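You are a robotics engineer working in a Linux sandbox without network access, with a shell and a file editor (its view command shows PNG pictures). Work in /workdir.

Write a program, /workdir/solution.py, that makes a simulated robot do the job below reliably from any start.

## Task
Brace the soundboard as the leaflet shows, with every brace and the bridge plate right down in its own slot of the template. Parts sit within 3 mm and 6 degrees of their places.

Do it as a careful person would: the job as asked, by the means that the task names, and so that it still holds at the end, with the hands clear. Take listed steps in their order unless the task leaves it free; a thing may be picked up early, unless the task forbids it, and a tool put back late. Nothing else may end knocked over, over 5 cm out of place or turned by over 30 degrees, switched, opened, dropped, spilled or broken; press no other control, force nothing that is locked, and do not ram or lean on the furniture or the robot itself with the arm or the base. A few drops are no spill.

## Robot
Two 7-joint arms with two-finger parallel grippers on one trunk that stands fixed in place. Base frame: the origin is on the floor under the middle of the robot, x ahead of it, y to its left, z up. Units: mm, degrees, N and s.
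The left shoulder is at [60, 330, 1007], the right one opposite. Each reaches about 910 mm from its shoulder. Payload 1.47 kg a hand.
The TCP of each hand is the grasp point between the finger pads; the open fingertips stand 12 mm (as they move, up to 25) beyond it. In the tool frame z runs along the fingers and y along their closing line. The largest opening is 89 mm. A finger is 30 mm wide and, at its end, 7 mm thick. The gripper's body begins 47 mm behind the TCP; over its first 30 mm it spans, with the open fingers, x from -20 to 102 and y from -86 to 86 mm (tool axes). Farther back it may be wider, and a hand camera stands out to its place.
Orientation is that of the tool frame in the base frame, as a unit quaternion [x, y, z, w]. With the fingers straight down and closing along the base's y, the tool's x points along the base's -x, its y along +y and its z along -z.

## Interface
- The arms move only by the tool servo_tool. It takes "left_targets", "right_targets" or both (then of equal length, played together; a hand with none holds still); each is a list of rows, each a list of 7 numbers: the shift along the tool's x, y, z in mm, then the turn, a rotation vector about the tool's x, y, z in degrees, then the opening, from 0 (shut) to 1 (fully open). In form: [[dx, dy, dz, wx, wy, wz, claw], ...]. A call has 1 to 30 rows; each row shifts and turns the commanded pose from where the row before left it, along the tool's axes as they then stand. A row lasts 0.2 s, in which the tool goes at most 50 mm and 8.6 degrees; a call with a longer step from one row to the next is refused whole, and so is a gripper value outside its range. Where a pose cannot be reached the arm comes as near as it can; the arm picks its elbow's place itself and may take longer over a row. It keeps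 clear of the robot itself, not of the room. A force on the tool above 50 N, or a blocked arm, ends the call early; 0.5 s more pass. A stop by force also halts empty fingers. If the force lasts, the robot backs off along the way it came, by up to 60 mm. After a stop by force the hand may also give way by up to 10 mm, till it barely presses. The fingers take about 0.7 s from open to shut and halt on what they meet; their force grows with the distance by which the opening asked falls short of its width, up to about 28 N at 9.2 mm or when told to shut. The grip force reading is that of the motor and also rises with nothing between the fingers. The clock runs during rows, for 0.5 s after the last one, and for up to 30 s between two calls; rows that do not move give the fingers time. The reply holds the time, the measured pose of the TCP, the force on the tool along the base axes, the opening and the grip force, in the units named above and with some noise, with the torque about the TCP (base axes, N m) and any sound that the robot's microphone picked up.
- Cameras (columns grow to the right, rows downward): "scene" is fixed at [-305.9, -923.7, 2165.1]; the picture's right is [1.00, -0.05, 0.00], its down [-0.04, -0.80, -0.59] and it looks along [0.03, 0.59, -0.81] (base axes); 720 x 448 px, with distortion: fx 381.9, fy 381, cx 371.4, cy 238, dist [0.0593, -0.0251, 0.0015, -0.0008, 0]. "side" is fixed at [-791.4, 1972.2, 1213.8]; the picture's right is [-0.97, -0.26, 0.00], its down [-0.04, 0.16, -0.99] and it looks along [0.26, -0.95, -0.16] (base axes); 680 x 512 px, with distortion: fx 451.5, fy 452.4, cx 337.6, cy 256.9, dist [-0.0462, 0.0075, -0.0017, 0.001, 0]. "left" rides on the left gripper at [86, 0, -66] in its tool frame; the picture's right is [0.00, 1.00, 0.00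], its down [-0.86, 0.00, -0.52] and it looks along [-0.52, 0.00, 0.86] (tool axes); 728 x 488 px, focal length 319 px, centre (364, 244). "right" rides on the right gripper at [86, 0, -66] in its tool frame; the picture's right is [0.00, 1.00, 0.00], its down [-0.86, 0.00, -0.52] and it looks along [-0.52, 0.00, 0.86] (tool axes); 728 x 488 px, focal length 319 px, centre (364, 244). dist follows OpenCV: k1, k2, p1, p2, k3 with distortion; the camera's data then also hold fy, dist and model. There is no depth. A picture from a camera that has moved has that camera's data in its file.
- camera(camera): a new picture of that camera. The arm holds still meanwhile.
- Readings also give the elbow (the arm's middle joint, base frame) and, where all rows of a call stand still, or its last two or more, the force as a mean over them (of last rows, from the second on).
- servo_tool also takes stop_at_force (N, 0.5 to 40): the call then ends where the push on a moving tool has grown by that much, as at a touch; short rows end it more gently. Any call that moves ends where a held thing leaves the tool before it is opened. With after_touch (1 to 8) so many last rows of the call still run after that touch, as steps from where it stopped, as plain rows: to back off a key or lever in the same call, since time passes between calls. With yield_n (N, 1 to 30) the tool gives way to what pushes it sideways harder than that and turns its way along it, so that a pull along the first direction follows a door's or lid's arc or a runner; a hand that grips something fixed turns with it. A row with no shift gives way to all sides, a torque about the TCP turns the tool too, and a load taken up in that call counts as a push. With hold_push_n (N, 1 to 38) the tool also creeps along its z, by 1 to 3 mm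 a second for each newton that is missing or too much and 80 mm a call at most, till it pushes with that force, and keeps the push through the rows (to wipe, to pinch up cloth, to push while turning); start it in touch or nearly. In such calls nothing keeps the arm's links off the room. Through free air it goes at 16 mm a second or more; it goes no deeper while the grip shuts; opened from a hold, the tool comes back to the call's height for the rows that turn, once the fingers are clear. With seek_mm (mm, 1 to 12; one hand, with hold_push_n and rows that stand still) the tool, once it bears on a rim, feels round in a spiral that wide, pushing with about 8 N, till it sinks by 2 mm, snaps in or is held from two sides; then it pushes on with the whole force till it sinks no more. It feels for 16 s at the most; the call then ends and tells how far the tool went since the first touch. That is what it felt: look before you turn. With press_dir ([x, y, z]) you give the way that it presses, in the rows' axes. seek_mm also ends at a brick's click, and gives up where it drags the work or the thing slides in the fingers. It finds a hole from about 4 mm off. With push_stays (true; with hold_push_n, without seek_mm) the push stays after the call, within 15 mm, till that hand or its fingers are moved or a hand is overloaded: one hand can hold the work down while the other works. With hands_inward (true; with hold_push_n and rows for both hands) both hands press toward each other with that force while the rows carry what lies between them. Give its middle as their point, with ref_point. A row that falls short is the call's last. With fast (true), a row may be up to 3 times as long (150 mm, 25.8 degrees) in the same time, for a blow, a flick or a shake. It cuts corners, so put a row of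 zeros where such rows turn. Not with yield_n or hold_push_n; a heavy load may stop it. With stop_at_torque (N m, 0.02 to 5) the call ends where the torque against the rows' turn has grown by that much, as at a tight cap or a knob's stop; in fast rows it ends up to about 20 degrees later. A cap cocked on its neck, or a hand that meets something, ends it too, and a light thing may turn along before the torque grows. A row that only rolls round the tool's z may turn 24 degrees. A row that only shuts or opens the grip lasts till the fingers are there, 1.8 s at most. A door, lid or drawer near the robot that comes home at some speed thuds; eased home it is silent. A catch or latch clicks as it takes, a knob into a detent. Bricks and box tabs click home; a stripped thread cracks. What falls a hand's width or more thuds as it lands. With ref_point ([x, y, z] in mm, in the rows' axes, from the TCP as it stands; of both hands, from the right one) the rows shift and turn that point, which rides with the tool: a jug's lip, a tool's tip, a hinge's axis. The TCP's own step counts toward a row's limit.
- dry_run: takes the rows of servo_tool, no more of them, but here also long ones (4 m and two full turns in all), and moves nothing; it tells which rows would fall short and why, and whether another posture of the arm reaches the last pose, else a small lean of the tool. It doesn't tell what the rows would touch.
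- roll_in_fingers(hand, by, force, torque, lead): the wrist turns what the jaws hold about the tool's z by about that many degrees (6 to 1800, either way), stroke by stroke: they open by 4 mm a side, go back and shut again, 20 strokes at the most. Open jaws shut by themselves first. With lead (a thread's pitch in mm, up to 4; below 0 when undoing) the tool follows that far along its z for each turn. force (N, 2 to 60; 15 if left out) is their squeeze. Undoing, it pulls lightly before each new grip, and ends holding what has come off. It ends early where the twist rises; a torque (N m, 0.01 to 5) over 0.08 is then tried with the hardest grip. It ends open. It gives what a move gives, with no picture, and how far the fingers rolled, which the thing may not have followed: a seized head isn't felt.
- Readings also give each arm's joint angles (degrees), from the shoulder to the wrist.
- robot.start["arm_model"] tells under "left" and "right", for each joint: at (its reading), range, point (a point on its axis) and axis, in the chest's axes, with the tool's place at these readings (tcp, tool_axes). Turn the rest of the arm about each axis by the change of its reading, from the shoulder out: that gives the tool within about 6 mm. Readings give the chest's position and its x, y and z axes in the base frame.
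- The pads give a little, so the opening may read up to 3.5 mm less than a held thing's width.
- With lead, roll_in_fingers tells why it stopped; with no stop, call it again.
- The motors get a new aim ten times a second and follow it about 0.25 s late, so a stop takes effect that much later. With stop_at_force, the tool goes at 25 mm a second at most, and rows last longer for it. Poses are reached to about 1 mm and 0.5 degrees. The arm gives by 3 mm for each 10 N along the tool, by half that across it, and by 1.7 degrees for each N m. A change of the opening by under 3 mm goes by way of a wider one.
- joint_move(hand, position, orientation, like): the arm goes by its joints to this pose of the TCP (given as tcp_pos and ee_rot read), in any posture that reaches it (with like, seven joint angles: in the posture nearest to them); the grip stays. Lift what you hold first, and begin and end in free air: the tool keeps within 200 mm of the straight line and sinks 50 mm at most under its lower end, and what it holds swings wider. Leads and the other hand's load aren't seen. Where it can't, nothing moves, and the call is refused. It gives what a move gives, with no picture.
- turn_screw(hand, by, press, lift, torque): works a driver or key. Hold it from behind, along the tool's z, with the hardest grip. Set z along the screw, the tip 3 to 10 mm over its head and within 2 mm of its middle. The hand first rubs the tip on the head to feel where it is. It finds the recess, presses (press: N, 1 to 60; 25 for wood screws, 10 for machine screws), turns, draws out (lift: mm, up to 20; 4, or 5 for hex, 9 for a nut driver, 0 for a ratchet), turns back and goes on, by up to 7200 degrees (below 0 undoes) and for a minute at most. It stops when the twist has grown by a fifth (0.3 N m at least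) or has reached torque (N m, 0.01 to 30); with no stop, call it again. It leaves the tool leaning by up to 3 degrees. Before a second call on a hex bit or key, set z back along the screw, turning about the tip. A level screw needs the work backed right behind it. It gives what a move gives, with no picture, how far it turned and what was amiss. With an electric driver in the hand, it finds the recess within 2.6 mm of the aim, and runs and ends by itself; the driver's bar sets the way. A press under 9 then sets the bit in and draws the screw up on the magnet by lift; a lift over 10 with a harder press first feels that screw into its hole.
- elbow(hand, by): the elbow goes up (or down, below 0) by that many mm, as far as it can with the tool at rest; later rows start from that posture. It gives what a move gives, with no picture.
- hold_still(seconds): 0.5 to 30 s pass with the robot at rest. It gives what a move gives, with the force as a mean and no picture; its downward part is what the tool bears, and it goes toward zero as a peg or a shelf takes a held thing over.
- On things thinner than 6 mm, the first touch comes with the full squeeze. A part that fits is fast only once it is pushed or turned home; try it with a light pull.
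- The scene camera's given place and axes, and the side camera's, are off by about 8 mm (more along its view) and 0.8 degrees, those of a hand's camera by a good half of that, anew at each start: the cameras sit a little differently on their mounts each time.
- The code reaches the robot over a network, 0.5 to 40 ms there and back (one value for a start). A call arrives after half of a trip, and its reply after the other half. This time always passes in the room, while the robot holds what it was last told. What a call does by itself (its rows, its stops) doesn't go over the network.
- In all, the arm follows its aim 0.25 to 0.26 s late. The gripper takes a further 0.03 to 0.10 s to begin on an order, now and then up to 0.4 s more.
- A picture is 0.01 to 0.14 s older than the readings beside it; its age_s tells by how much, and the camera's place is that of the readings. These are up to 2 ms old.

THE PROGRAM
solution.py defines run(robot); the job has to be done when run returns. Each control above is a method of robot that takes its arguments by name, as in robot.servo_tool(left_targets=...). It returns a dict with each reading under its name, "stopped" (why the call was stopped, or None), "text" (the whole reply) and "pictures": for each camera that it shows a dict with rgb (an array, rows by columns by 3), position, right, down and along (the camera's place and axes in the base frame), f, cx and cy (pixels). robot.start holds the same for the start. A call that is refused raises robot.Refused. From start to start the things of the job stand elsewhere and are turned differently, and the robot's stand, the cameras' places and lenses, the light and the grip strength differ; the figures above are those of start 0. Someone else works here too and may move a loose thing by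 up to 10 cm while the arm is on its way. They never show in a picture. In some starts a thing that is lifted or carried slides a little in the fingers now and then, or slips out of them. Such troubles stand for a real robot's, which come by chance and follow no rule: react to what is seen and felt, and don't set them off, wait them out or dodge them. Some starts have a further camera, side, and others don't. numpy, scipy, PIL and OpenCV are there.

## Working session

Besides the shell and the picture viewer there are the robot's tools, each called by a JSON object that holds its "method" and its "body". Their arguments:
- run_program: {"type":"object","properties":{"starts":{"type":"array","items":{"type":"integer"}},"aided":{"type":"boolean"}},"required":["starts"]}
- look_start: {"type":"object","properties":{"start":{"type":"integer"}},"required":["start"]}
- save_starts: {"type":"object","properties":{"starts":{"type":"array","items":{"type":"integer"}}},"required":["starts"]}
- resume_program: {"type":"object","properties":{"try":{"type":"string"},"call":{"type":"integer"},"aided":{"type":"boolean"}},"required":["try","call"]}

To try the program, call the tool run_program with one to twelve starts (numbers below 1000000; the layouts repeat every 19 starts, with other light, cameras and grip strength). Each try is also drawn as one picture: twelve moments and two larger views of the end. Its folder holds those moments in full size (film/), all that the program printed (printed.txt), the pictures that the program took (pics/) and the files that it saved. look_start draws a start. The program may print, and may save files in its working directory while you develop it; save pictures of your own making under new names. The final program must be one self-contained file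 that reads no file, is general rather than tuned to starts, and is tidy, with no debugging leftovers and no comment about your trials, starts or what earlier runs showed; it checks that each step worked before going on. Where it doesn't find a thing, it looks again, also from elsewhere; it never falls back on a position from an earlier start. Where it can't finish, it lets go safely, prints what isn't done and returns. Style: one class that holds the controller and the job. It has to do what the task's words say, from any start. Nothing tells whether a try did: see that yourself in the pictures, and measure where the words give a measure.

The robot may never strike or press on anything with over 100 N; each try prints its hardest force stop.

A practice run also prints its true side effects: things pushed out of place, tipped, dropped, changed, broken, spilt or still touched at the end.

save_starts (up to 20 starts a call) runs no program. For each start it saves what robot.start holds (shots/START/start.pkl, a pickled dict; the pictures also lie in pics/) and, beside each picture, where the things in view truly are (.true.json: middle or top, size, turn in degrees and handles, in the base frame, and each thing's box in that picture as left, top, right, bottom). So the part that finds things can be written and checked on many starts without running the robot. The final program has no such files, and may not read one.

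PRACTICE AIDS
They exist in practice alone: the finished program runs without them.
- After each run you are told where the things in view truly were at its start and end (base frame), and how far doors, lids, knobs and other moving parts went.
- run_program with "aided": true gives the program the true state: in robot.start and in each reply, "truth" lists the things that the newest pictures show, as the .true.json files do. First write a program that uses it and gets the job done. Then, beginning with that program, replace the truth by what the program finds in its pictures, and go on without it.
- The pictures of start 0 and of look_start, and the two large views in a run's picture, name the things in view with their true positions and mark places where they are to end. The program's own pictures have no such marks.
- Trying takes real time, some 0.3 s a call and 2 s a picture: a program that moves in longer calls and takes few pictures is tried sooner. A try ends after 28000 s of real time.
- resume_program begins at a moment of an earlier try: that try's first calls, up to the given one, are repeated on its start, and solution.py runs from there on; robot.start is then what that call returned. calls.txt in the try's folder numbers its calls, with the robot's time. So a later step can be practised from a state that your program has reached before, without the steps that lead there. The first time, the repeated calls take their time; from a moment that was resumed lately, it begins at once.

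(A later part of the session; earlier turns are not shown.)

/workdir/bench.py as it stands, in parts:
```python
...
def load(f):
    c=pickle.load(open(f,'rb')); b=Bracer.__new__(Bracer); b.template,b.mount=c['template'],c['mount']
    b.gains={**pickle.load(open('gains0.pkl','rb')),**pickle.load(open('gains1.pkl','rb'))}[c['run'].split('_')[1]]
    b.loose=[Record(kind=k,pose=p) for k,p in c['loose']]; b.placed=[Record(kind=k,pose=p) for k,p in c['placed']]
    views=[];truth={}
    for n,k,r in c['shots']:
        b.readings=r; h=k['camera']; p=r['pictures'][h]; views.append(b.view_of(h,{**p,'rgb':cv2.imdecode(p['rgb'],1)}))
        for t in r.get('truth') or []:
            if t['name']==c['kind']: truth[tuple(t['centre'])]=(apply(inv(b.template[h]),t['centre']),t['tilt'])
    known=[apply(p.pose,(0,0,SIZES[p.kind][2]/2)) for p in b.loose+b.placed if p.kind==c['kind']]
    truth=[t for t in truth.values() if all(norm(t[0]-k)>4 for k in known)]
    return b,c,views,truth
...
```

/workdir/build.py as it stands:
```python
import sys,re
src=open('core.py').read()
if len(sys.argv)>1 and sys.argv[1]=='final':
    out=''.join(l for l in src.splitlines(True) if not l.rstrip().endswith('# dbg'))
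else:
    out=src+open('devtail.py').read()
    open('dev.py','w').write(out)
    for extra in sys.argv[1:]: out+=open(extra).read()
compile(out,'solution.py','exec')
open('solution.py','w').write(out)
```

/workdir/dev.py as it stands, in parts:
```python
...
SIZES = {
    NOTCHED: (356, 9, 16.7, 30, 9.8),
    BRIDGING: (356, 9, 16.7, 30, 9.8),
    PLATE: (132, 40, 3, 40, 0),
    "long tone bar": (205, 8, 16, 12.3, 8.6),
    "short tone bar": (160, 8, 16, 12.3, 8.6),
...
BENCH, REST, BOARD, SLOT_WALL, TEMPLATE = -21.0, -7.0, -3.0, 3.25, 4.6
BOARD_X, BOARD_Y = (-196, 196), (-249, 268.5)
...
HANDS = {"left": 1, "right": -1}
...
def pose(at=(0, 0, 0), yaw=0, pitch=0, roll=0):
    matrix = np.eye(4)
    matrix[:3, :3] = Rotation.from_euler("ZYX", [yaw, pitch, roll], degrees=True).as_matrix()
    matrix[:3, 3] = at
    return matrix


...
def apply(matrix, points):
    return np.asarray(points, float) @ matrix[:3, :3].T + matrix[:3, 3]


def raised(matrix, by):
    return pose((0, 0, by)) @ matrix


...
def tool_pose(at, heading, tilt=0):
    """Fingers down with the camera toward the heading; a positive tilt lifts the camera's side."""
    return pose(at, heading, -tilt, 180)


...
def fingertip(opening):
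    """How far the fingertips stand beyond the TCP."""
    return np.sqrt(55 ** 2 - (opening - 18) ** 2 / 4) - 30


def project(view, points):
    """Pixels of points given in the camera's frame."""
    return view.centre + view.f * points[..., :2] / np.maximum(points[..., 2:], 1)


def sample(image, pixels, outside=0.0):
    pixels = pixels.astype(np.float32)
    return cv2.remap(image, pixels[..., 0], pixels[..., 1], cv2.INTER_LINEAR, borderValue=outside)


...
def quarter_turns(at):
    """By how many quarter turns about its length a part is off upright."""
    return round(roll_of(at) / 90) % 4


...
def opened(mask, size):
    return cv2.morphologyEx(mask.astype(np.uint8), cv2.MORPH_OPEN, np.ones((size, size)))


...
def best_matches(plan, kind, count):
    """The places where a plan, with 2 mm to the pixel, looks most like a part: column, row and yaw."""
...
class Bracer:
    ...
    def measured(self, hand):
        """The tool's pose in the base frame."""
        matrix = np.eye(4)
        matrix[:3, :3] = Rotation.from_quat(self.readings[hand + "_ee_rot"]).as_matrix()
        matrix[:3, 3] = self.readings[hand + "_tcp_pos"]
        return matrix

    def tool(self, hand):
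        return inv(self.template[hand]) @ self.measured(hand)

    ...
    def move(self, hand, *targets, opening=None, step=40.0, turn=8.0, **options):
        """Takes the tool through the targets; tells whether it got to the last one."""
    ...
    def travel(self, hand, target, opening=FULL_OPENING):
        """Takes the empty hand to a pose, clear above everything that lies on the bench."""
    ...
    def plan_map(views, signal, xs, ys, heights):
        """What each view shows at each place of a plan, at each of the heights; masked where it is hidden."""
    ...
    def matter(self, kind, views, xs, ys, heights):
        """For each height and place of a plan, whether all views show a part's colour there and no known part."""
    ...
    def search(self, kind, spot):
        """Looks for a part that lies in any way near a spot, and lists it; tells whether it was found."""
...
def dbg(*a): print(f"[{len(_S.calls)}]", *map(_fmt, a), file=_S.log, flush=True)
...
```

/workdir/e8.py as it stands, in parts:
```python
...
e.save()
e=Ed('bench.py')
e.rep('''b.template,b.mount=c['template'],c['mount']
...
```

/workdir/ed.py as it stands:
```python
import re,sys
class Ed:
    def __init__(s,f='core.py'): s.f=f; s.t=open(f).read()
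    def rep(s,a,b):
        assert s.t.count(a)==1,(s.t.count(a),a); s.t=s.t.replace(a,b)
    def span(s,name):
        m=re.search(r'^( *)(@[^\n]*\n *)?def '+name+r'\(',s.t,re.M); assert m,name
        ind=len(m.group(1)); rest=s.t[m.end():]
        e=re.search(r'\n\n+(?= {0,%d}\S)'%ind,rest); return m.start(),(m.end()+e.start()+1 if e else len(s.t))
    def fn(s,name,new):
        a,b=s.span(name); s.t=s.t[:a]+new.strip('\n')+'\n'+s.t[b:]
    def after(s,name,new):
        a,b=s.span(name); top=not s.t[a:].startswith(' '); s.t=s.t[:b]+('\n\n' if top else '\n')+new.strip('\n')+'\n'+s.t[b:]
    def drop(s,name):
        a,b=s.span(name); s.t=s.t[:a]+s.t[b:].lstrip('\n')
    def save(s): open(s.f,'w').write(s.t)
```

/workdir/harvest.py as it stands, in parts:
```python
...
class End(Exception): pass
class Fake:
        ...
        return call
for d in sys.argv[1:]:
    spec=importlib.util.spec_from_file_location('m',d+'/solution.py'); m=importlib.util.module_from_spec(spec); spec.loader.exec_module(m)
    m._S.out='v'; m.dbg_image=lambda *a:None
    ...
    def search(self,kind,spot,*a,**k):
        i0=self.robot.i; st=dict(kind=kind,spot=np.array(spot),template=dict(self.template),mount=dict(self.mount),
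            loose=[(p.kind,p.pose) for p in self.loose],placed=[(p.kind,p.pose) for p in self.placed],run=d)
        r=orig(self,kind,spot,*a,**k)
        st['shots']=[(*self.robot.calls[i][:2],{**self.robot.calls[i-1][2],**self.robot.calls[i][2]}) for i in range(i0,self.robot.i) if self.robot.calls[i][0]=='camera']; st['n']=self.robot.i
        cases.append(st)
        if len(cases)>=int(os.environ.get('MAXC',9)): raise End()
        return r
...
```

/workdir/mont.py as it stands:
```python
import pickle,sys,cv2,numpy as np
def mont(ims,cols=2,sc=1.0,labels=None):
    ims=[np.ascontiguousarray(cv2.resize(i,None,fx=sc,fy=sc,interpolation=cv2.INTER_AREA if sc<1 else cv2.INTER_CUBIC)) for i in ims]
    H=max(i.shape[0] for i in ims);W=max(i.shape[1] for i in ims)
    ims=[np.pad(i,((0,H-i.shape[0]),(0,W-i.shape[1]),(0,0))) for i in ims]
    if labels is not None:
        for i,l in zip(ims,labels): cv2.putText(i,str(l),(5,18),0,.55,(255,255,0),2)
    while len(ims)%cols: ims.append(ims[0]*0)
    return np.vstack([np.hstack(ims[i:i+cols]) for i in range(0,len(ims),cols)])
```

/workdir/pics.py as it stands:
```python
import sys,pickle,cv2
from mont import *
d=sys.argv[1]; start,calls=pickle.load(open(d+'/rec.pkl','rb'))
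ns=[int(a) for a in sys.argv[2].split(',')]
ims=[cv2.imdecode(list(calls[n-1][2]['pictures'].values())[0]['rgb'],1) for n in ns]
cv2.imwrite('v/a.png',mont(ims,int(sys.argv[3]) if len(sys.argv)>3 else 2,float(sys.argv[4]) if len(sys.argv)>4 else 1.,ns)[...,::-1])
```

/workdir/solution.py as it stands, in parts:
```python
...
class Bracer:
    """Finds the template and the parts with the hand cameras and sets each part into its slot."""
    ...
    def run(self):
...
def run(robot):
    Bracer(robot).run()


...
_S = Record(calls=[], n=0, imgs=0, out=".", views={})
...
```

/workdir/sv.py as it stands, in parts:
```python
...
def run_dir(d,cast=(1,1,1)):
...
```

View /workdir/v/a.png

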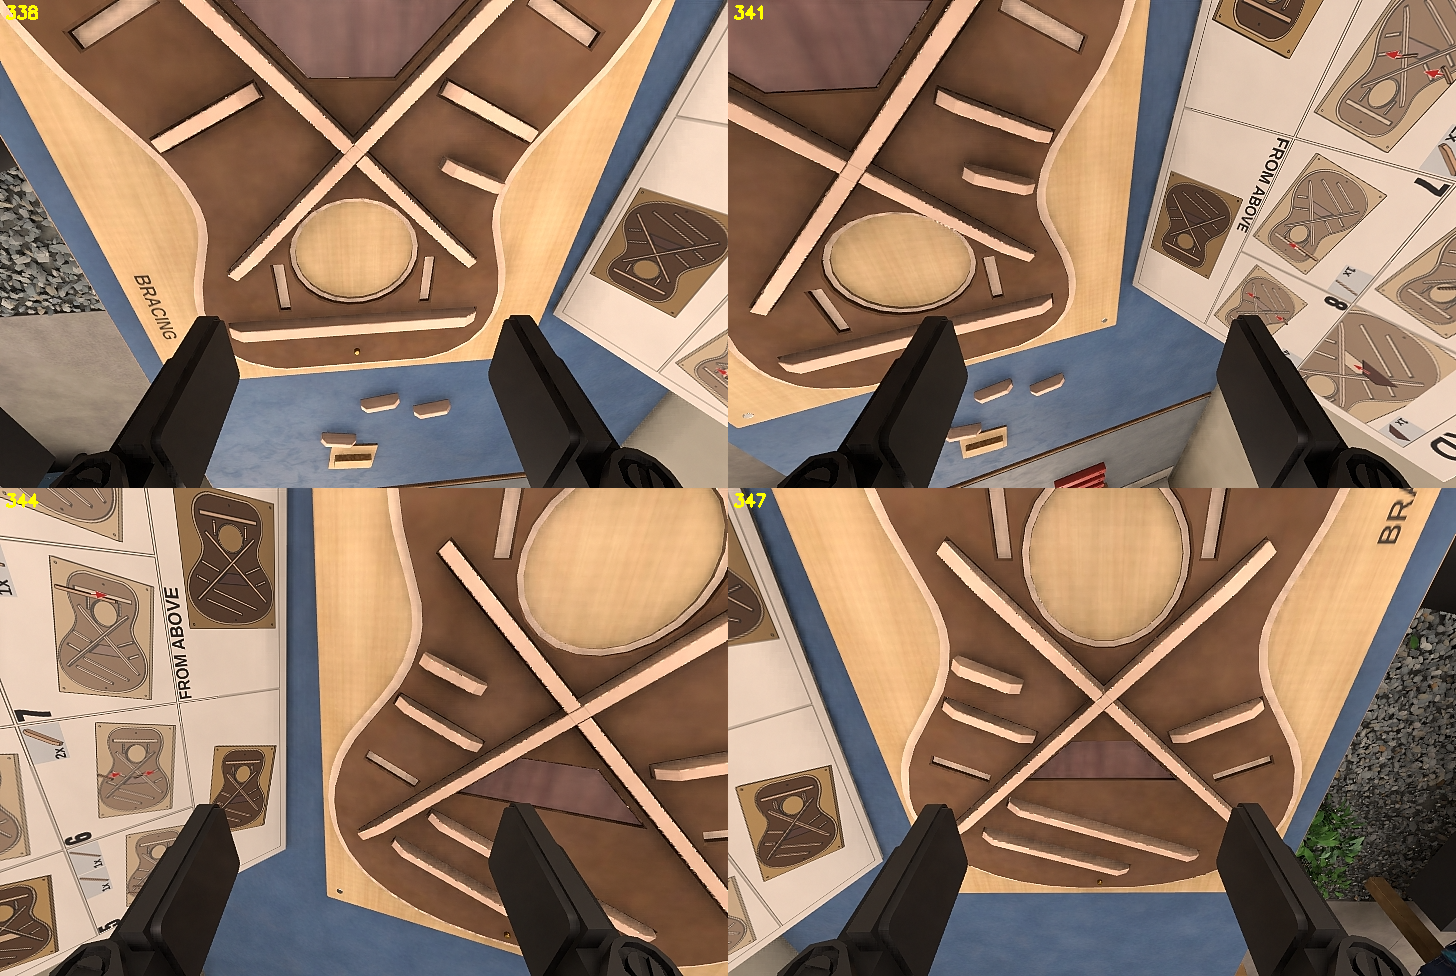

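```bash
cd /workdir && cat > e9.py <<'E'
from ed import Ed
e=Ed('harvest.py')
e.rep("mount=dict(self.mount),","mount=dict(self.mount),gains=dict(self.gains),")
e.save()
e=Ed('bench.py')
e.rep("b.gains={**","b.gains=c.get('gains') or {**")
e.save()
E
python3 e9.py; (MAXC=4 timeout 500 python3 harvest.py runs/012_start1007 & (MAXC=1 timeout 500 python3 harvest.py runs/012_start1016 runs/012_start1019; MAXC=3 timeout 300 python3 harvest.py runs/012_start1017) ; wait); ls cases | grep 012
cat > t6.py <<'E'
import sys; from bench import *; from mont import mont
b,c,views,truth=load(sys.argv[1])
with contextlib.redirect_stdout(io.StringIO()): b.matter(c['kind'],views,np.arange(10.),np.arange(10.),[0])
ims=[]
for v in views:
    ground=np.median(b.plan_map([v],"tone",np.arange(*BOARD_X,8),np.arange(*BOARD_Y,8),[0]).compressed()); print('ground',ground)
    ims.append(np.uint8(np.dstack([v.pale>0.52,v.tone>ground+0.045,v.wood>0.45])*255))
    for t in truth:
        px=project(v,apply(inv(v.camera),[t[0]+(0,0,8)]))[None]; print([float(sample(getattr(v,s),px)[0,0].round(2)) for s in('pale','tone','wood','purple')],sample(v.rgb,px)[0,0].round())
cv2.imwrite('v/a.png',mont(ims,2,1,list(range(4)))[...,::-1])
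E
python3 t6.py cases/012_start1007_347.pkl
```

```text
runs/012_start1016 1
runs/012_start1019 1
runs/012_start1007 4
runs/012_start1017 3
012_start1007_109.pkl
012_start1007_221.pkl
012_start1007_304.pkl
012_start1007_347.pkl
012_start1016_087.pkl
012_start1017_086.pkl
012_start1017_161.pkl
012_start1017_183.pkl
012_start1019_126.pkl
ground 0.79129004
[0.8899999856948853, 0.9100000262260437, 0.9200000166893005, -0.07000000029802322] [223. 218. 199.]
ground 0.7908136
[0.7900000214576721, 0.9100000262260437, 1.1200000047683716, 0.019999999552965164] [208. 186. 168.]
ground 0.78884435
[0.7599999904632568, 0.9100000262260437, 1.2200000286102295, 0.019999999552965164] [200. 179. 164.]
ground 0.7916444
[0.8700000047683716, 0.9100000262260437, 1.1100000143051147, -0.019999999552965164] [223. 209. 191.]
```

View /workdir/v/a.png

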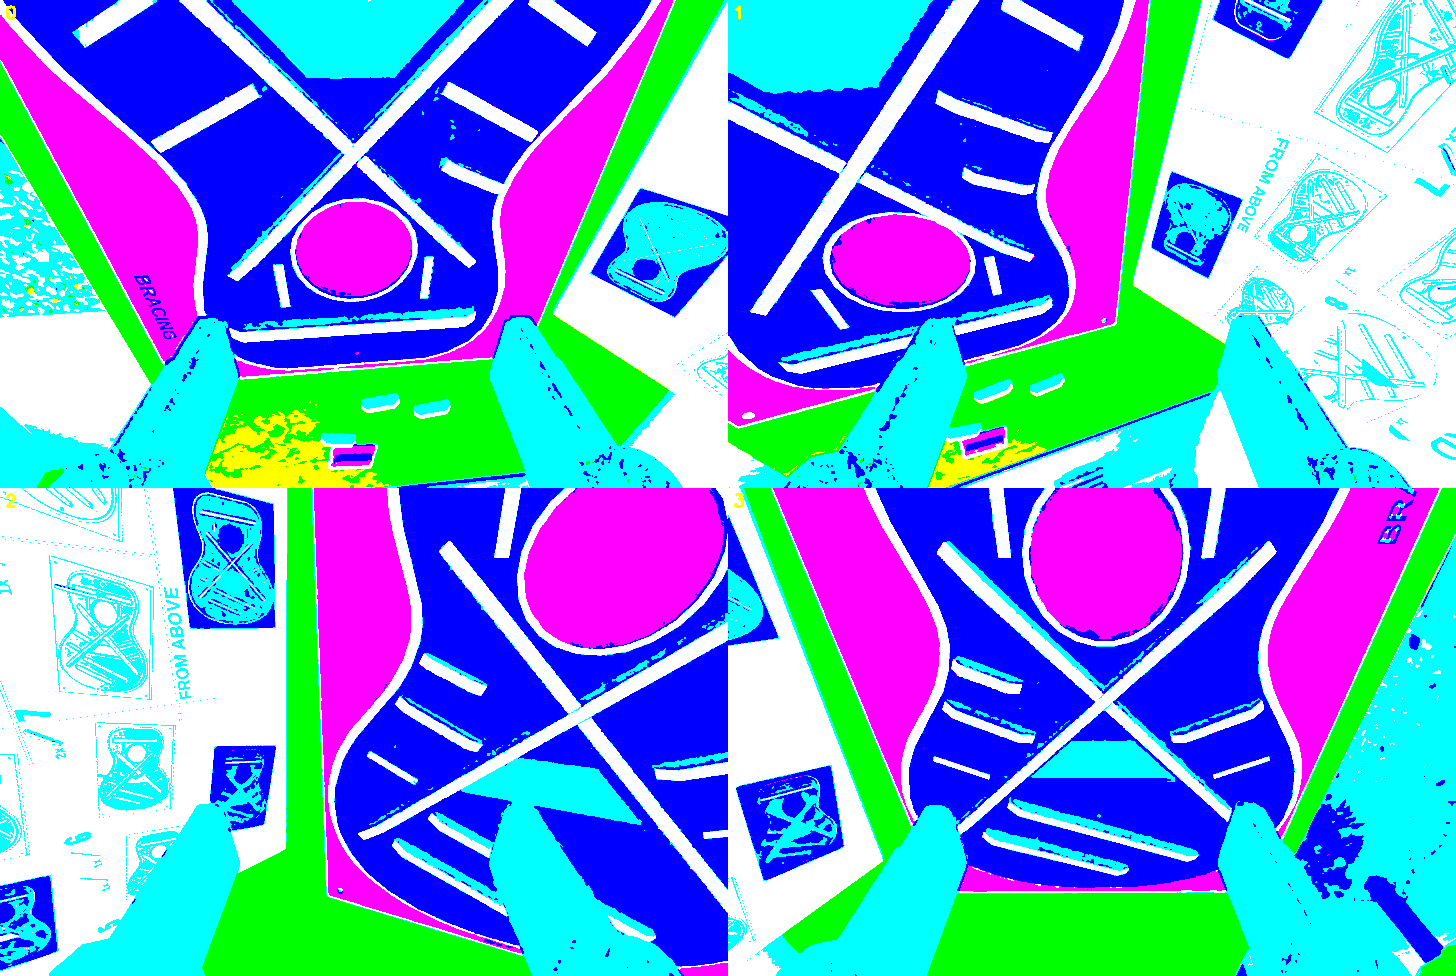

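```bash
cd /workdir && cat > t11.py <<'E'
import sys; from bench import *; from mont import mont
ims=[]
for f in sys.argv[1:]:
    b,c,views,truth=load(f); kind=c['kind']; length=SIZES[kind][0]; spot=c['spot']
    xs, ys = (middle + np.arange(-150 - length / 2, 150 + length / 2, 2) for middle in spot[:2])
    heights = np.arange(BENCH + 3, 44, 2.5); m=b.matter(kind,views,xs,ys,heights)
    top=(m>0.5)*np.arange(1,len(heights)+1)[:,None,None]; top=top.max(0)
    im=cv2.applyColorMap(np.uint8(top*10),cv2.COLORMAP_JET)*(top>0)[...,None]; im=cv2.resize(im,(800,800),interpolation=cv2.INTER_NEAREST); s=800/len(xs)
    for t in truth: cv2.circle(im,(int((t[0][0]-xs[0])/2*s),int((t[0][1]-ys[0])/2*s)),25,(255,255,255),1)
    for i,(u,v,y) in enumerate(best_matches(cv2.GaussianBlur(m.max(0),(0,0),1),kind,14)): cv2.putText(im,str(i),(int(u*s),int(v*s)),0,0.6,(255,255,255),2)
    ims.append(im)
cv2.imwrite('v/a.png',np.hstack(ims))
E
python3 t11.py cases/012_start1007_347.pkl cases/012_start1016_087.pkl | cut -c1-40 | paste - - - - -; sed -n '/^\[75\] LOST/,/^\[87\] NOT/p' runs/012_start1016/log.txt | grep -v "] move" | cut -c1-180 | awk '/match/||/truth/||$(NF-2)>0.5'
```

```text
[0] match 0.82 102 150 52	[0] match 0.69 14 31 178	[0] match 0.66 149 33 88	[0] match 0.63 12 21 6	[0] match 0.61 152 101 92
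[0] match 0.60 75 156 160	[0] match 0.55 92 89 164	[0] match 0.55 135 140 78	[0] match 0.55 94 143 22	[0] match 0.52 89 30 152
[0] match 0.51 71 29 38	[0] match 0.50 111 11 66	[0] match 0.50 93 172 174	[0] match 0.49 2 20 92	[0] match 0.65 164 161 0
[0] match 0.53 129 160 0	[0] match 0.52 99 207 0	[0] match 0.52 145 207 0	[0] match 0.50 200 161 0	[0] match 0.40 63 207 0
[0] match 0.39 189 52 44	[0] match 0.39 91 160 0	[0] match 0.39 137 51 136	[0] match 0.38 264 121 92	[0] match 0.38 266 64 92
[0] match 0.36 235 162 2	[0] match 0.36 268 27 92	[0] match 0.36 72 94 64		
[75] LOST [  2.8  290.2   52.21]
[87] match 0.65 164 161 0
[87]    guess 0 [  2.78 284.2  -23.5    0.     0.07   0.  ] [  1.53 287.4  -19.81   0.86  -0.03  14.71] 0.77 749 False
[87]    guess 0 [  2.78 284.2  -18.5    0.     0.07   0.  ] [  1.51 287.49 -19.77   0.85  -0.04  15.05] 0.77 741 False
[87]    guess 2 [  2.8  284.2   -6.8    0.     0.07 180.  ] [   3.58  283.2    -3.79    0.85   -0.03 -163.2 ] 0.71 583 False
[87]    guess 2 [  2.8  284.2   -1.8    0.     0.07 180.  ] [   3.75  283.2    -3.79    0.85   -0.06 -163.14] 0.71 581 False
[87] match 0.53 129 160 0
[87]    guess 0 [-67.3  282.2  -23.22   0.     0.33   0.  ] [-59.3  282.11 -20.66   0.89  -0.37  -1.28] 0.73 687 False
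[87]    guess 0 [-67.3  282.2  -18.22   0.     0.33   0.  ] [-58.67 282.1  -20.65   0.89  -0.31  -1.34] 0.73 690 False
[87]    guess 2 [-67.2  282.2   -6.52   0.     0.33 180.  ] [-70.86 282.34  -3.9    0.86  -0.09 178.5 ] 0.74 583 False
[87]    guess 2 [-67.2  282.2   -1.52   0.     0.33 180.  ] [-70.67 282.55  -3.83   0.91  -0.25 160.88] 0.60 476 False
[87] match 0.52 99 207 0
[87] match 0.52 145 207 0
[87] match 0.50 200 161 0
[87]    guess 0 [ 74.66 284.2  -24.04   0.     0.48   0.  ] [ 71.39 288.83 -20.     0.9    0.44  15.88] 0.59 575 False
[87]    guess 0 [ 74.66 284.2  -19.04   0.     0.48   0.  ] [ 68.88 288.8  -19.96   0.89   0.42  15.94] 0.59 574 False
[87]    guess 2 [ 74.8  284.2   -7.34   0.     0.48 180.  ] [  78.5   284.35   -3.92    0.85    0.25 -164.02] 0.59 484 False
[87]    guess 2 [ 74.8  284.2   -2.34   0.     0.48 180.  ] [  72.35  284.25   -3.86    0.83    0.17 -164.01] 0.60 498 False
[87] match 0.40 63 207 0
[87]    truth notched brace [  2.06 283.05 -13.2 ] 1.00 0 [740.0, 757.0]
[87] NOT FOUND notched brace [  2.8  290.2   52.21]
```

View /workdir/v/a.png

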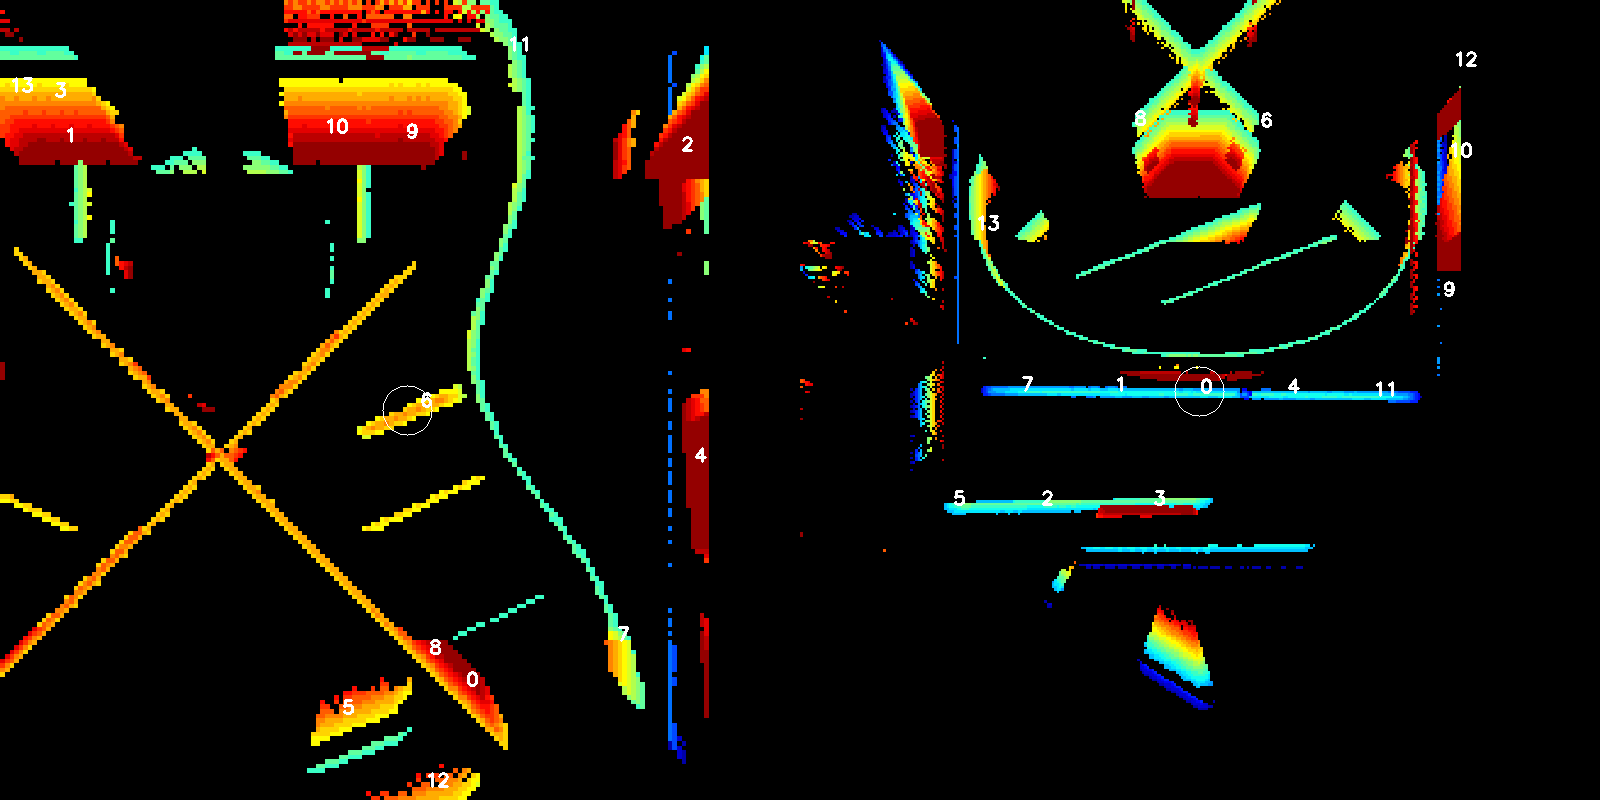

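```bash
cd /workdir && cat > snap.py <<'E'
"""snap.py DIR N: replays a run with its own code and stores the controller's state at the first fill from call N on."""
import sys,pickle,importlib.util,io,contextlib,cv2,os,numpy as np
src=open('harvest.py').read(); exec(src[:src.index('for d in sys.argv')])
d,N=sys.argv[1],int(sys.argv[2])
spec=importlib.util.spec_from_file_location('m',d+'/solution.py'); m=importlib.util.module_from_spec(spec); spec.loader.exec_module(m)
m._S.out='v'; m.dbg_image=lambda *a:None; orig=m.Bracer.fill
def fill(self,*a):
    if self.robot.i>=N:
        os.makedirs('states',exist_ok=True); f=f"states/{d.split('/')[-1]}_{self.robot.i}.pkl"
        pickle.dump({k:v for k,v in self.__dict__.items() if k not in('robot','rng','dropped')},open(f,'wb')); print(f,file=sys.stderr); raise End()
    return orig(self,*a)
m.Bracer.fill=fill
with contextlib.redirect_stdout(io.StringIO()):
    try: m.Bracer(Fake(d,m)).run()
    except End: pass
E
( (python3 snap.py runs/012_start1017 183; python3 snap.py runs/012_start1016 133) & (python3 snap.py runs/012_start1019 126; python3 snap.py runs/012_start1011 727); wait); sed -n 180,186p runs/012_start1017/calls.txt | cut -c1-150; head -3 runs/012_start1017/calls.txt | cut -c1-150
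```

```text
180 323.9 s camera
181 326.2 s servo_tool
182 327.2 s hold_still
183 327.2 s camera
184 337.1 s servo_tool
185 337.1 s dry_run
186 338.1 s hold_still
1 9.7 s servo_tool
2 12.6 s servo_tool
3 13.7 s hold_still
states/012_start1019_126.pkl
states/012_start1017_183.pkl
states/012_start1016_133.pkl
states/012_start1011_727.pkl
```

```bash
cd /workdir && cat > resume.py <<'E'


# ---------------- development only: goes on from a stored state ----------------
import glob
def _resumed(robot):
    for f in glob.glob("/workdir/states/*.pkl"):
        st = pickle.load(open(f, "rb"))
        if all(norm(np.subtract(st["readings"][h + "_tcp_pos"], robot.start[h + "_tcp_pos"])) < 0.6 for h in HANDS):
            b = Bracer(Record(start={**st["readings"]})); b.__dict__.update(st); b.robot = robot; b.readings.update(robot.start)
            dbg("resumed", f); return b
    raise RuntimeError("no state")
def _run(robot): experiment(_resumed(robot))
E
cat > x1.py <<'E'
def experiment(b):
    part = b.loose[-1]; hand = "left" if part.pose[1, 3] > 0 else "right"; s = HANDS[hand]
    for rep, depth in enumerate((1.0, 2.5)):
        tall = SIZES[part.kind][2] if quarter_turns(part.pose) % 2 == 0 else SIZES[part.kind][1]
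        c = apply(part.pose, (0, 0, SIZES[part.kind][2] / 2)) + (0, s * 2, tall / 2)
        touch = tool_pose(c, 0) @ pose((0, 0, -fingertip(0)))
        b.travel(hand, raised(touch, 45), 0)
        b.move(hand, raised(touch, 6), step=8)
        b.move(hand, raised(touch, -4), step=1.2, stop_at_force=6)
        here = b.tool(hand); dbg("touch at", here[2, 3] - touch[2, 3])
        b.move(hand, raised(here, -depth), step=1)
        b.move(hand, pose((0, s * 15, -depth)) @ here, step=4)
        b.move(hand, raised(b.tool(hand), 30), step=8)
        b.loose.pop(); b.search(part.kind, c); part = b.loose[-1]
E
python3 build.py resume.py x1.py
```

```text
(no output)
```

{"method": "resume_program", "body": {"try": "012_start1017", "call": 183, "aided": true}}

```text
start 1017: the program ran to its end; ended at 320 s after 0 calls; force stops 0; side effects: none; picture: runs/013_start1017/film.png
truly, at the start (base frame, mm): notched brace middle [731.0, 264.0, 748.0], turned -2.0 degrees; bridging brace middle [637.0, -377.0, 748.0], turned 3.0 degrees; wide brace middle [597.0, 349.0, 748.0], turned 175.0 degrees; long tone bar middle [573.0, 211.0, 748.0], turned 1.0 degrees; short tone bar middle [587.0, 480.0, 748.0], turned -43.0 degrees; finger brace middle [509.0, -419.0, 748.0], turned 8.0 degrees; stub brace middle [604.0, -422.0, 748.0], turned 8.0 degrees; stub brace middle [786.0, -430.0, 748.0], turned 5.0 degrees; finger brace middle [496.0, -455.0, 748.0], turned 9.0 degrees; stub brace middle [635.0, -457.0, 748.0], turned 7.0 degrees; stub brace middle [704.0, -475.0, 748.0], turned 1.0 degrees; bridge plate middle [610.0, -526.0, 755.0], turned -94.0 degrees
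truly, at the end (base frame, mm): notched brace middle [644.0, -54.0, 769.0], turned -45.0 degrees; bridging brace middle [696.0, -54.0, 769.0], turned -135.0 degrees; wide brace middle [597.0, 349.0, 748.0], turned 175.0 degrees; long tone bar middle [573.0, 211.0, 748.0], turned 0.0 degrees; short tone bar middle [587.0, 480.0, 748.0], turned -43.0 degrees; finger brace middle [509.0, -419.0, 748.0], turned 8.0 degrees; stub brace middle [604.0, -422.0, 748.0], turned 8.0 degrees; stub brace middle [786.0, -430.0, 748.0], turned 5.0 degrees; finger brace middle [496.0, -455.0, 748.0], turned 9.0 degrees; stub brace middle [635.0, -457.0, 748.0], turned 7.0 degrees; stub brace middle [704.0, -475.0, 748.0], turned 1.0 degrees; bridge plate middle [610.0, -526.0, 755.0], turned -94.0 degrees; plate rest middle [610.0, -526.0, 747.0], turned -94.0 degrees
Traceback (most recent call last):
  File "solution.py", line 1214, in run
    try: _run(_Rec(robot))
         ~~~~^^^^^^^^^^^^^
  File "solution.py", line 1229, in _run
    def _run(robot): experiment(_resumed(robot))
                                ~~~~~~~~^^^^^^^
  File "solution.py", line 1228, in _resumed
    raise RuntimeError("no state")
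RuntimeError: no state
Traceback (most recent call last):
  File "solution.py", line 1214, in run
    try: _run(_Rec(robot))
         ~~~~^^^^^^^^^^^^^
  File "solution.py", line 1229, in _run
    def _run(robot): experiment(_resumed(robot))
                                ~~~~~~~~^^^^^^^
  File "solution.py", line 1228, in _resumed
    raise RuntimeError("no state")
RuntimeError: no state

cpu 0.962457229 calls 0
```

{"method": "resume_program", "body": {"try": "012_start1016", "call": 133, "aided": true}}

```text
start 1016: the program ran to its end; ended at 313 s after 36 calls; force stops 0; side effects: none; picture: runs/014_start1016/film.png
truly, at the start (base frame, mm): notched brace middle [674.0, 331.0, 748.0], turned 5.0 degrees; bridging brace middle [730.0, -253.0, 748.0], turned 0.0 degrees; wide brace middle [569.0, 397.0, 748.0], turned -1.0 degrees; long tone bar middle [670.0, 433.0, 748.0], turned 180.0 degrees; short tone bar middle [614.0, 510.0, 748.0], turned -147.0 degrees; finger brace middle [503.0, -314.0, 748.0], turned 15.0 degrees; stub brace middle [629.0, -285.0, 748.0], turned 11.0 degrees; stub brace middle [734.0, -310.0, 748.0], turned 15.0 degrees; finger brace middle [525.0, -409.0, 748.0], turned 121.0 degrees; stub brace middle [598.0, -378.0, 748.0], turned 21.0 degrees; stub brace middle [696.0, -379.0, 748.0], turned -5.0 degrees; bridge plate middle [677.0, -458.0, 755.0], turned -63.0 degrees
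truly, at the end (base frame, mm): notched brace middle [672.0, 333.0, 748.0], turned -4.0 degrees; bridging brace middle [730.0, -253.0, 748.0], turned 0.0 degrees; wide brace middle [569.0, 397.0, 748.0], turned -1.0 degrees; long tone bar middle [670.0, 433.0, 748.0], turned 180.0 degrees; short tone bar middle [614.0, 510.0, 748.0], turned -147.0 degrees; finger brace middle [503.0, -314.0, 748.0], turned 15.0 degrees; stub brace middle [629.0, -285.0, 748.0], turned 11.0 degrees; stub brace middle [734.0, -310.0, 748.0], turned 15.0 degrees; finger brace middle [525.0, -409.0, 748.0], turned 121.0 degrees; stub brace middle [598.0, -378.0, 748.0], turned 21.0 degrees; stub brace middle [696.0, -379.0, 748.0], turned -5.0 degrees; bridge plate middle [677.0, -458.0, 755.0], turned -63.0 degrees; plate rest middle [677.0, -458.0, 747.0], turned -63.0 degrees
cpu 54.438485293 calls 36
```

```bash
cd /workdir && grep -v "guess\|match" runs/014_start1016/log.txt | cut -c1-190 | grep -v "w 8[89]" ; ls runs/013_start1017; tail -3 runs/013_start1017/calls.txt; wc -l runs/012_start1017/calls.txt; grep -c . runs/013_start1017/calls.txt
```

```text
[0] resumed /workdir/states/012_start1016_133.pkl
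[1] move left [  2.55 285.08  65.6    0.1   -0.01 179.86] err [ 0.82  0.23  0.07 -0.14  0.01 -0.1 ] F [0.0, 0.0, 1.0] w 0.00 q7 6.60 t 237.10 
[2] move left [  0.95 285.27  25.8   -0.02   0.11 179.86] err [-0.78  0.04  0.87 -0.14 -0.11  0.02] F [0.1, -0.4, 0.3] w 0.00 q7 6.90 t 238.60 
[3] move left [   2.15  285.06   20.2    -0.02   -0.01 -179.68] err [ 0.42  0.25 -3.53  0.32  0.01  0.02] F [-1.2, -0.6, 4.4] w 0.00 q7 7.30 t 241.00 
[3] touch at -0.47
[4] move left [   2.25  285.06   20.2    -0.02   -0.01 -179.68] err [ 0.1  -0.01 -1.    0.   -0.    0.  ] F [-1.7, -0.2, 4.2] w 0.00 q7 7.40 t 241.90 
[5] move left [   2.36  299.66   19.99    0.1    -0.12 -179.68] err [ 0.2   0.4  -0.8  -0.    0.11 -0.11] F [-0.5, 0.6, 3.8] w 0.00 q7 5.90 t 243.30 
[6] move left [   1.36  299.57   46.69   -0.02   -0.01 -179.68] err [-1.01  0.1   3.3   0.   -0.11  0.11] F [0.1, 0.2, 0.0] w 0.00 q7 5.60 t 244.60 
[18]    truth notched brace [  2.06 299.05 -13.21] -2.00 0 [740.0, 757.0]
[18] notch {('notched brace', 1): 6.68, ('notched brace', -1): 96.27}
[18] FOUND notched brace [  2.38 299.05 -20.5   -2.2    0.01  -0.02] centre [  2.39 299.06 -12.15] 0.97 939 [9, 12, 15, 18]
[19] move left [  2.05 301.48  65.99   0.1   -0.12 179.86] err [-0.33 -0.43 -0.53 -0.14  0.12 -0.1 ] F [-0.2, -0.5, -0.2] w 0.10 q7 6.80 t 289.20 
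[20] move left [  1.96 301.17  26.49  -0.02  -0.12 179.86] err [-0.43 -0.11 -0.03 -0.14  0.12  0.02] F [-0.4, 0.5, 0.8] w 0.10 q7 7.30 t 290.70 
[21] move left [  3.16 301.76  20.09  -0.02  -0.24 179.86] err [ 0.77 -0.7  -3.63 -0.14  0.24  0.02] F [0.0, -0.4, 4.3] w 0.10 q7 7.30 t 293.10 
[21] touch at -0.37
[22] move left [  3.16 301.76  20.19  -0.02  -0.24 179.86] err [ 0.01  0.01 -2.6  -0.    0.    0.  ] F [0.3, 0.1, 3.9] w 0.10 q7 7.30 t 293.80 
[23] move left [  4.16 314.36  19.88  -0.02  -0.35 179.74] err [ 1.01  2.41 -2.28 -0.11  0.11 -0.  ] F [0.3, -2.0, 5.1] w 0.10 q7 5.80 t 295.20 
[24] move left [  3.56 315.07  47.58  -0.02  -0.24 179.86] err [-0.62 -0.72  2.29  0.11 -0.11  0.  ] F [-0.3, 0.5, -0.1] w 0.10 q7 5.50 t 296.50 
[36]    truth notched brace [  2.07 313.05 -13.22] -4.00 0 [740.0, 757.0]
[36] notch {('notched brace', 1): 8.21, ('notched brace', -1): 111.80}
[36] FOUND notched brace [  1.77 312.36 -20.25  -4.12  -0.08  -0.08] centre [  1.76 312.37 -11.9 ] 0.98 945 [27, 30, 33, 36]
calls.txt
film
film.png
log.txt
pics
printed.txt
rec.pkl
solution.py
181 319.2 s servo_tool
182 320.2 s hold_still
183 320.2 s camera
427 runs/012_start1017/calls.txt
183
```

```bash
cd /workdir && sed -i 's/b.move(hand, pose((0, s \* 15, -depth)) @ here, step=4)/b.move(hand, pose((-15 * rep, 12 - 12 * rep, -depth)) @ here, step=4)/' x1.py && python3 build.py resume.py x1.py && python3 pics.py runs/012_start1019 117,123 2 1.0
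```

```text
(no output)
```

{"method": "resume_program", "body": {"try": "012_start1019", "call": 126, "aided": true}}

```text
start 1019: the program ran to its end; ended at 201 s after 0 calls; force stops 0; side effects: none; picture: runs/015_start1019/film.png
truly, at the start (base frame, mm): notched brace middle [743.0, 167.0, 748.0], turned 1.0 degrees; bridging brace middle [657.0, -402.0, 748.0], turned 0.0 degrees; wide brace middle [590.0, 217.0, 748.0], turned -1.0 degrees; long tone bar middle [720.0, 274.0, 748.0], turned 3.0 degrees; short tone bar middle [590.0, 364.0, 748.0], turned 152.0 degrees; finger brace middle [516.0, -453.0, 748.0], turned -9.0 degrees; stub brace middle [617.0, -478.0, 748.0], turned 5.0 degrees; stub brace middle [831.0, -475.0, 748.0], turned 25.0 degrees; finger brace middle [595.0, -561.0, 748.0], turned 13.0 degrees; stub brace middle [694.0, -472.0, 748.0], turned 17.0 degrees; stub brace middle [764.0, -476.0, 748.0], turned -20.0 degrees; bridge plate middle [745.0, -588.0, 755.0], turned -102.0 degrees
truly, at the end (base frame, mm): notched brace middle [644.0, -104.0, 769.0], turned -45.0 degrees; bridging brace middle [696.0, -103.0, 769.0], turned -135.0 degrees; wide brace middle [590.0, 217.0, 748.0], turned -1.0 degrees; long tone bar middle [720.0, 274.0, 748.0], turned 3.0 degrees; short tone bar middle [590.0, 364.0, 748.0], turned 152.0 degrees; finger brace middle [516.0, -453.0, 748.0], turned -9.0 degrees; stub brace middle [617.0, -478.0, 748.0], turned 5.0 degrees; stub brace middle [831.0, -475.0, 748.0], turned 25.0 degrees; finger brace middle [595.0, -561.0, 748.0], turned 13.0 degrees; stub brace middle [694.0, -472.0, 748.0], turned 17.0 degrees; stub brace middle [764.0, -476.0, 748.0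], turned -20.0 degrees; bridge plate middle [725.0, -435.0, 741.0], turned -98.0 degrees; plate rest middle [745.0, -587.0, 747.0], turned -102.0 degrees
Traceback (most recent call last):
  File "solution.py", line 1214, in run
    try: _run(_Rec(robot))
         ~~~~^^^^^^^^^^^^^
  File "solution.py", line 1229, in _run
    def _run(robot): experiment(_resumed(robot))
                                ~~~~~~~~^^^^^^^
  File "solution.py", line 1228, in _resumed
    raise RuntimeError("no state")
RuntimeError: no state
Traceback (most recent call last):
  File "solution.py", line 1214, in run
    try: _run(_Rec(robot))
         ~~~~^^^^^^^^^^^^^
  File "solution.py", line 1229, in _run
    def _run(robot): experiment(_resumed(robot))
                                ~~~~~~~~^^^^^^^
  File "solution.py", line 1228, in _resumed
    raise RuntimeError("no state")
RuntimeError: no state

cpu 0.880968542 calls 0
```

View /workdir/v/a.png

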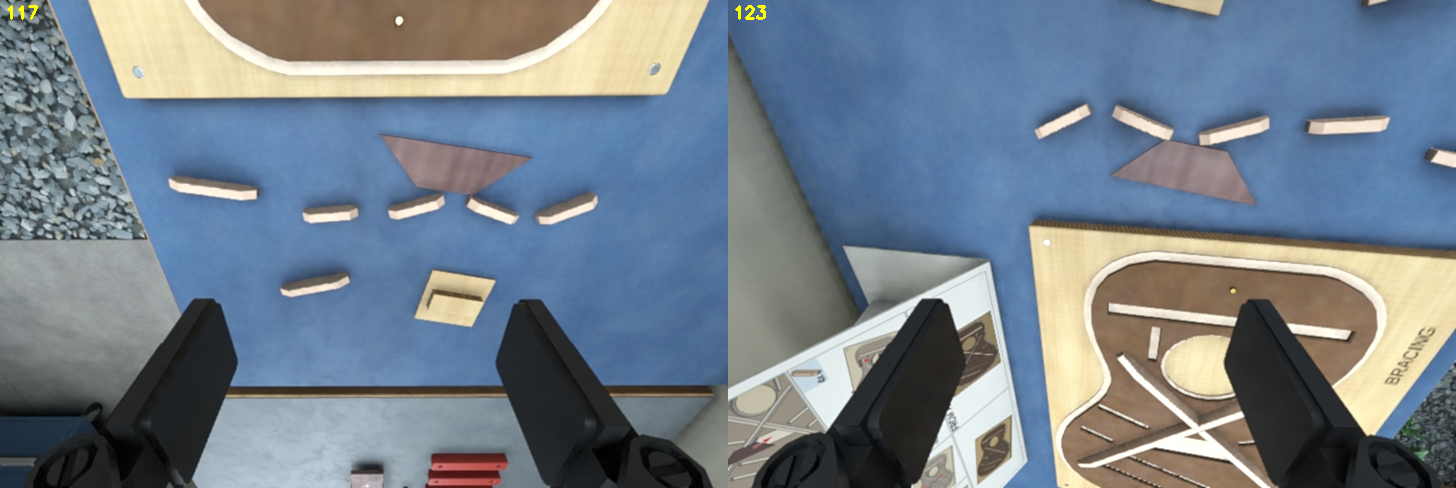

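```bash
cd /workdir && sed -i 's/< 0.6 for h/< 5 for h/' resume.py && sed -i 's/^    part = b.loose\[-1\]; hand/    part = b.loose.pop(); b.aim = {h: b.measured(h) for h in HANDS}; b.search(part.kind, part.pose[:3, 3])\n    part = b.loose[-1]; hand/' x1.py && python3 build.py resume.py x1.py
```

```text
(no output)
```

{"method": "resume_program", "body": {"try": "012_start1019", "call": 126, "aided": true}}

```text
start 1019: the program ran to its end; ended at 283 s after 48 calls; force stops 0; side effects: none; picture: runs/016_start1019/film.png
truly, at the start (base frame, mm): notched brace middle [743.0, 167.0, 748.0], turned 1.0 degrees; bridging brace middle [657.0, -402.0, 748.0], turned 0.0 degrees; wide brace middle [590.0, 217.0, 748.0], turned -1.0 degrees; long tone bar middle [720.0, 274.0, 748.0], turned 3.0 degrees; short tone bar middle [590.0, 364.0, 748.0], turned 152.0 degrees; finger brace middle [516.0, -453.0, 748.0], turned -9.0 degrees; stub brace middle [617.0, -478.0, 748.0], turned 5.0 degrees; stub brace middle [831.0, -475.0, 748.0], turned 25.0 degrees; finger brace middle [595.0, -561.0, 748.0], turned 13.0 degrees; stub brace middle [694.0, -472.0, 748.0], turned 17.0 degrees; stub brace middle [764.0, -476.0, 748.0], turned -20.0 degrees; bridge plate middle [745.0, -588.0, 755.0], turned -102.0 degrees
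truly, at the end (base frame, mm): notched brace middle [644.0, -104.0, 769.0], turned -45.0 degrees; bridging brace middle [696.0, -103.0, 769.0], turned -135.0 degrees; wide brace middle [590.0, 217.0, 748.0], turned -1.0 degrees; long tone bar middle [720.0, 274.0, 748.0], turned 3.0 degrees; short tone bar middle [590.0, 364.0, 748.0], turned 152.0 degrees; finger brace middle [516.0, -453.0, 748.0], turned -9.0 degrees; stub brace middle [617.0, -478.0, 748.0], turned 5.0 degrees; stub brace middle [831.0, -475.0, 748.0], turned 25.0 degrees; finger brace middle [595.0, -561.0, 748.0], turned 13.0 degrees; stub brace middle [694.0, -472.0, 748.0], turned 17.0 degrees; stub brace middle [764.0, -476.0, 748.0], turned -20.0 degrees; bridge plate middle [711.0, -425.0, 741.0], turned -98.0 degrees; plate rest middle [745.0, -587.0, 747.0], turned -102.0 degrees
cpu 15.531019155000001 calls 48
```

```bash
cd /workdir && python3 build.py && cat > t12.py <<'E'
from sv import *
import sv
views=[]; o=Bracer.template_colour
Bracer.template_colour=staticmethod(lambda v:(views.append(v),o(v))[1])
b,truth,log=run_dir('runs/010_start14')
for v in views: v.camera=inv(b.template[v.hand])@v.measured@b.mount[v.hand]
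xs,ys=np.arange(-210,210.,1),np.arange(-270,290.,1)
m=np.ma.median(b.plan_map(views,'pale',xs,ys,[3]),0).filled(0.9)
mask=np.uint8(m<0.5); mask[:,:14]=0; mask[:,-14:]=0; mask[:24]=0; mask[-24:]=0
mask=opened(mask,5)
cs,_=cv2.findContours(mask,cv2.RETR_CCOMP,cv2.CHAIN_APPROX_NONE); cs=sorted(cs,key=cv2.contourArea)[::-1]
c=cs[0][:,0]+(xs[0],ys[0])
print('y range',c[:,1].min(),c[:,1].max())
ap=cv2.approxPolyDP(cs[0],2.0,True)[:,0]+(xs[0],ys[0]); print(ap[ap[:,0]>-5].tolist()); print(ap[ap[:,0]<5].tolist())
for k in cs[1:6]:
    (x,y),r=cv2.minEnclosingCircle(k); print(round(x+xs[0],1),round(y+ys[0],1),round(r,1),cv2.contourArea(k))
cv2.imwrite('v/a.png',np.uint8(np.hstack([m*255,mask*255]).clip(0,255)))
E
python3 t12.py
```

```text
y range -228.0 246.0
[[77.0, -227.0], [30.0, 246.0], [74.0, 239.0], [112.0, 225.0], [135.0, 211.0], [137.0, 194.0], [143.0, 200.0], [149.0, 201.0], [168.0, 178.0], [177.0, 156.0], [182.0, 116.0], [172.0, 71.0], [162.0, 51.0], [125.0, 0.0], [115.0, -20.0], [110.0, -39.0], [111.0, -64.0], [135.0, -139.0], [135.0, -170.0], [132.0, -182.0], [118.0, -204.0], [100.0, -218.0]]
[[-81.0, -226.0], [-115.0, -208.0], [-132.0, -179.0], [-134.0, -137.0], [-130.0, -115.0], [-112.0, -67.0], [-110.0, -40.0], [-123.0, -3.0], [-160.0, 47.0], [-173.0, 72.0], [-181.0, 103.0], [-181.0, 137.0], [-176.0, 160.0], [-156.0, 195.0], [-134.0, 213.0], [-101.0, 231.0], [-72.0, 240.0], [-42.0, 245.0]]
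0.0 43.9 185.1 15778.5
-0.5 81.0 63.5 3795.5
-0.5 -161.0 113.6 2635.0
-154.5 -96.5 46.0 2056.5
-7.5 145.0 101.5 1608.5
```

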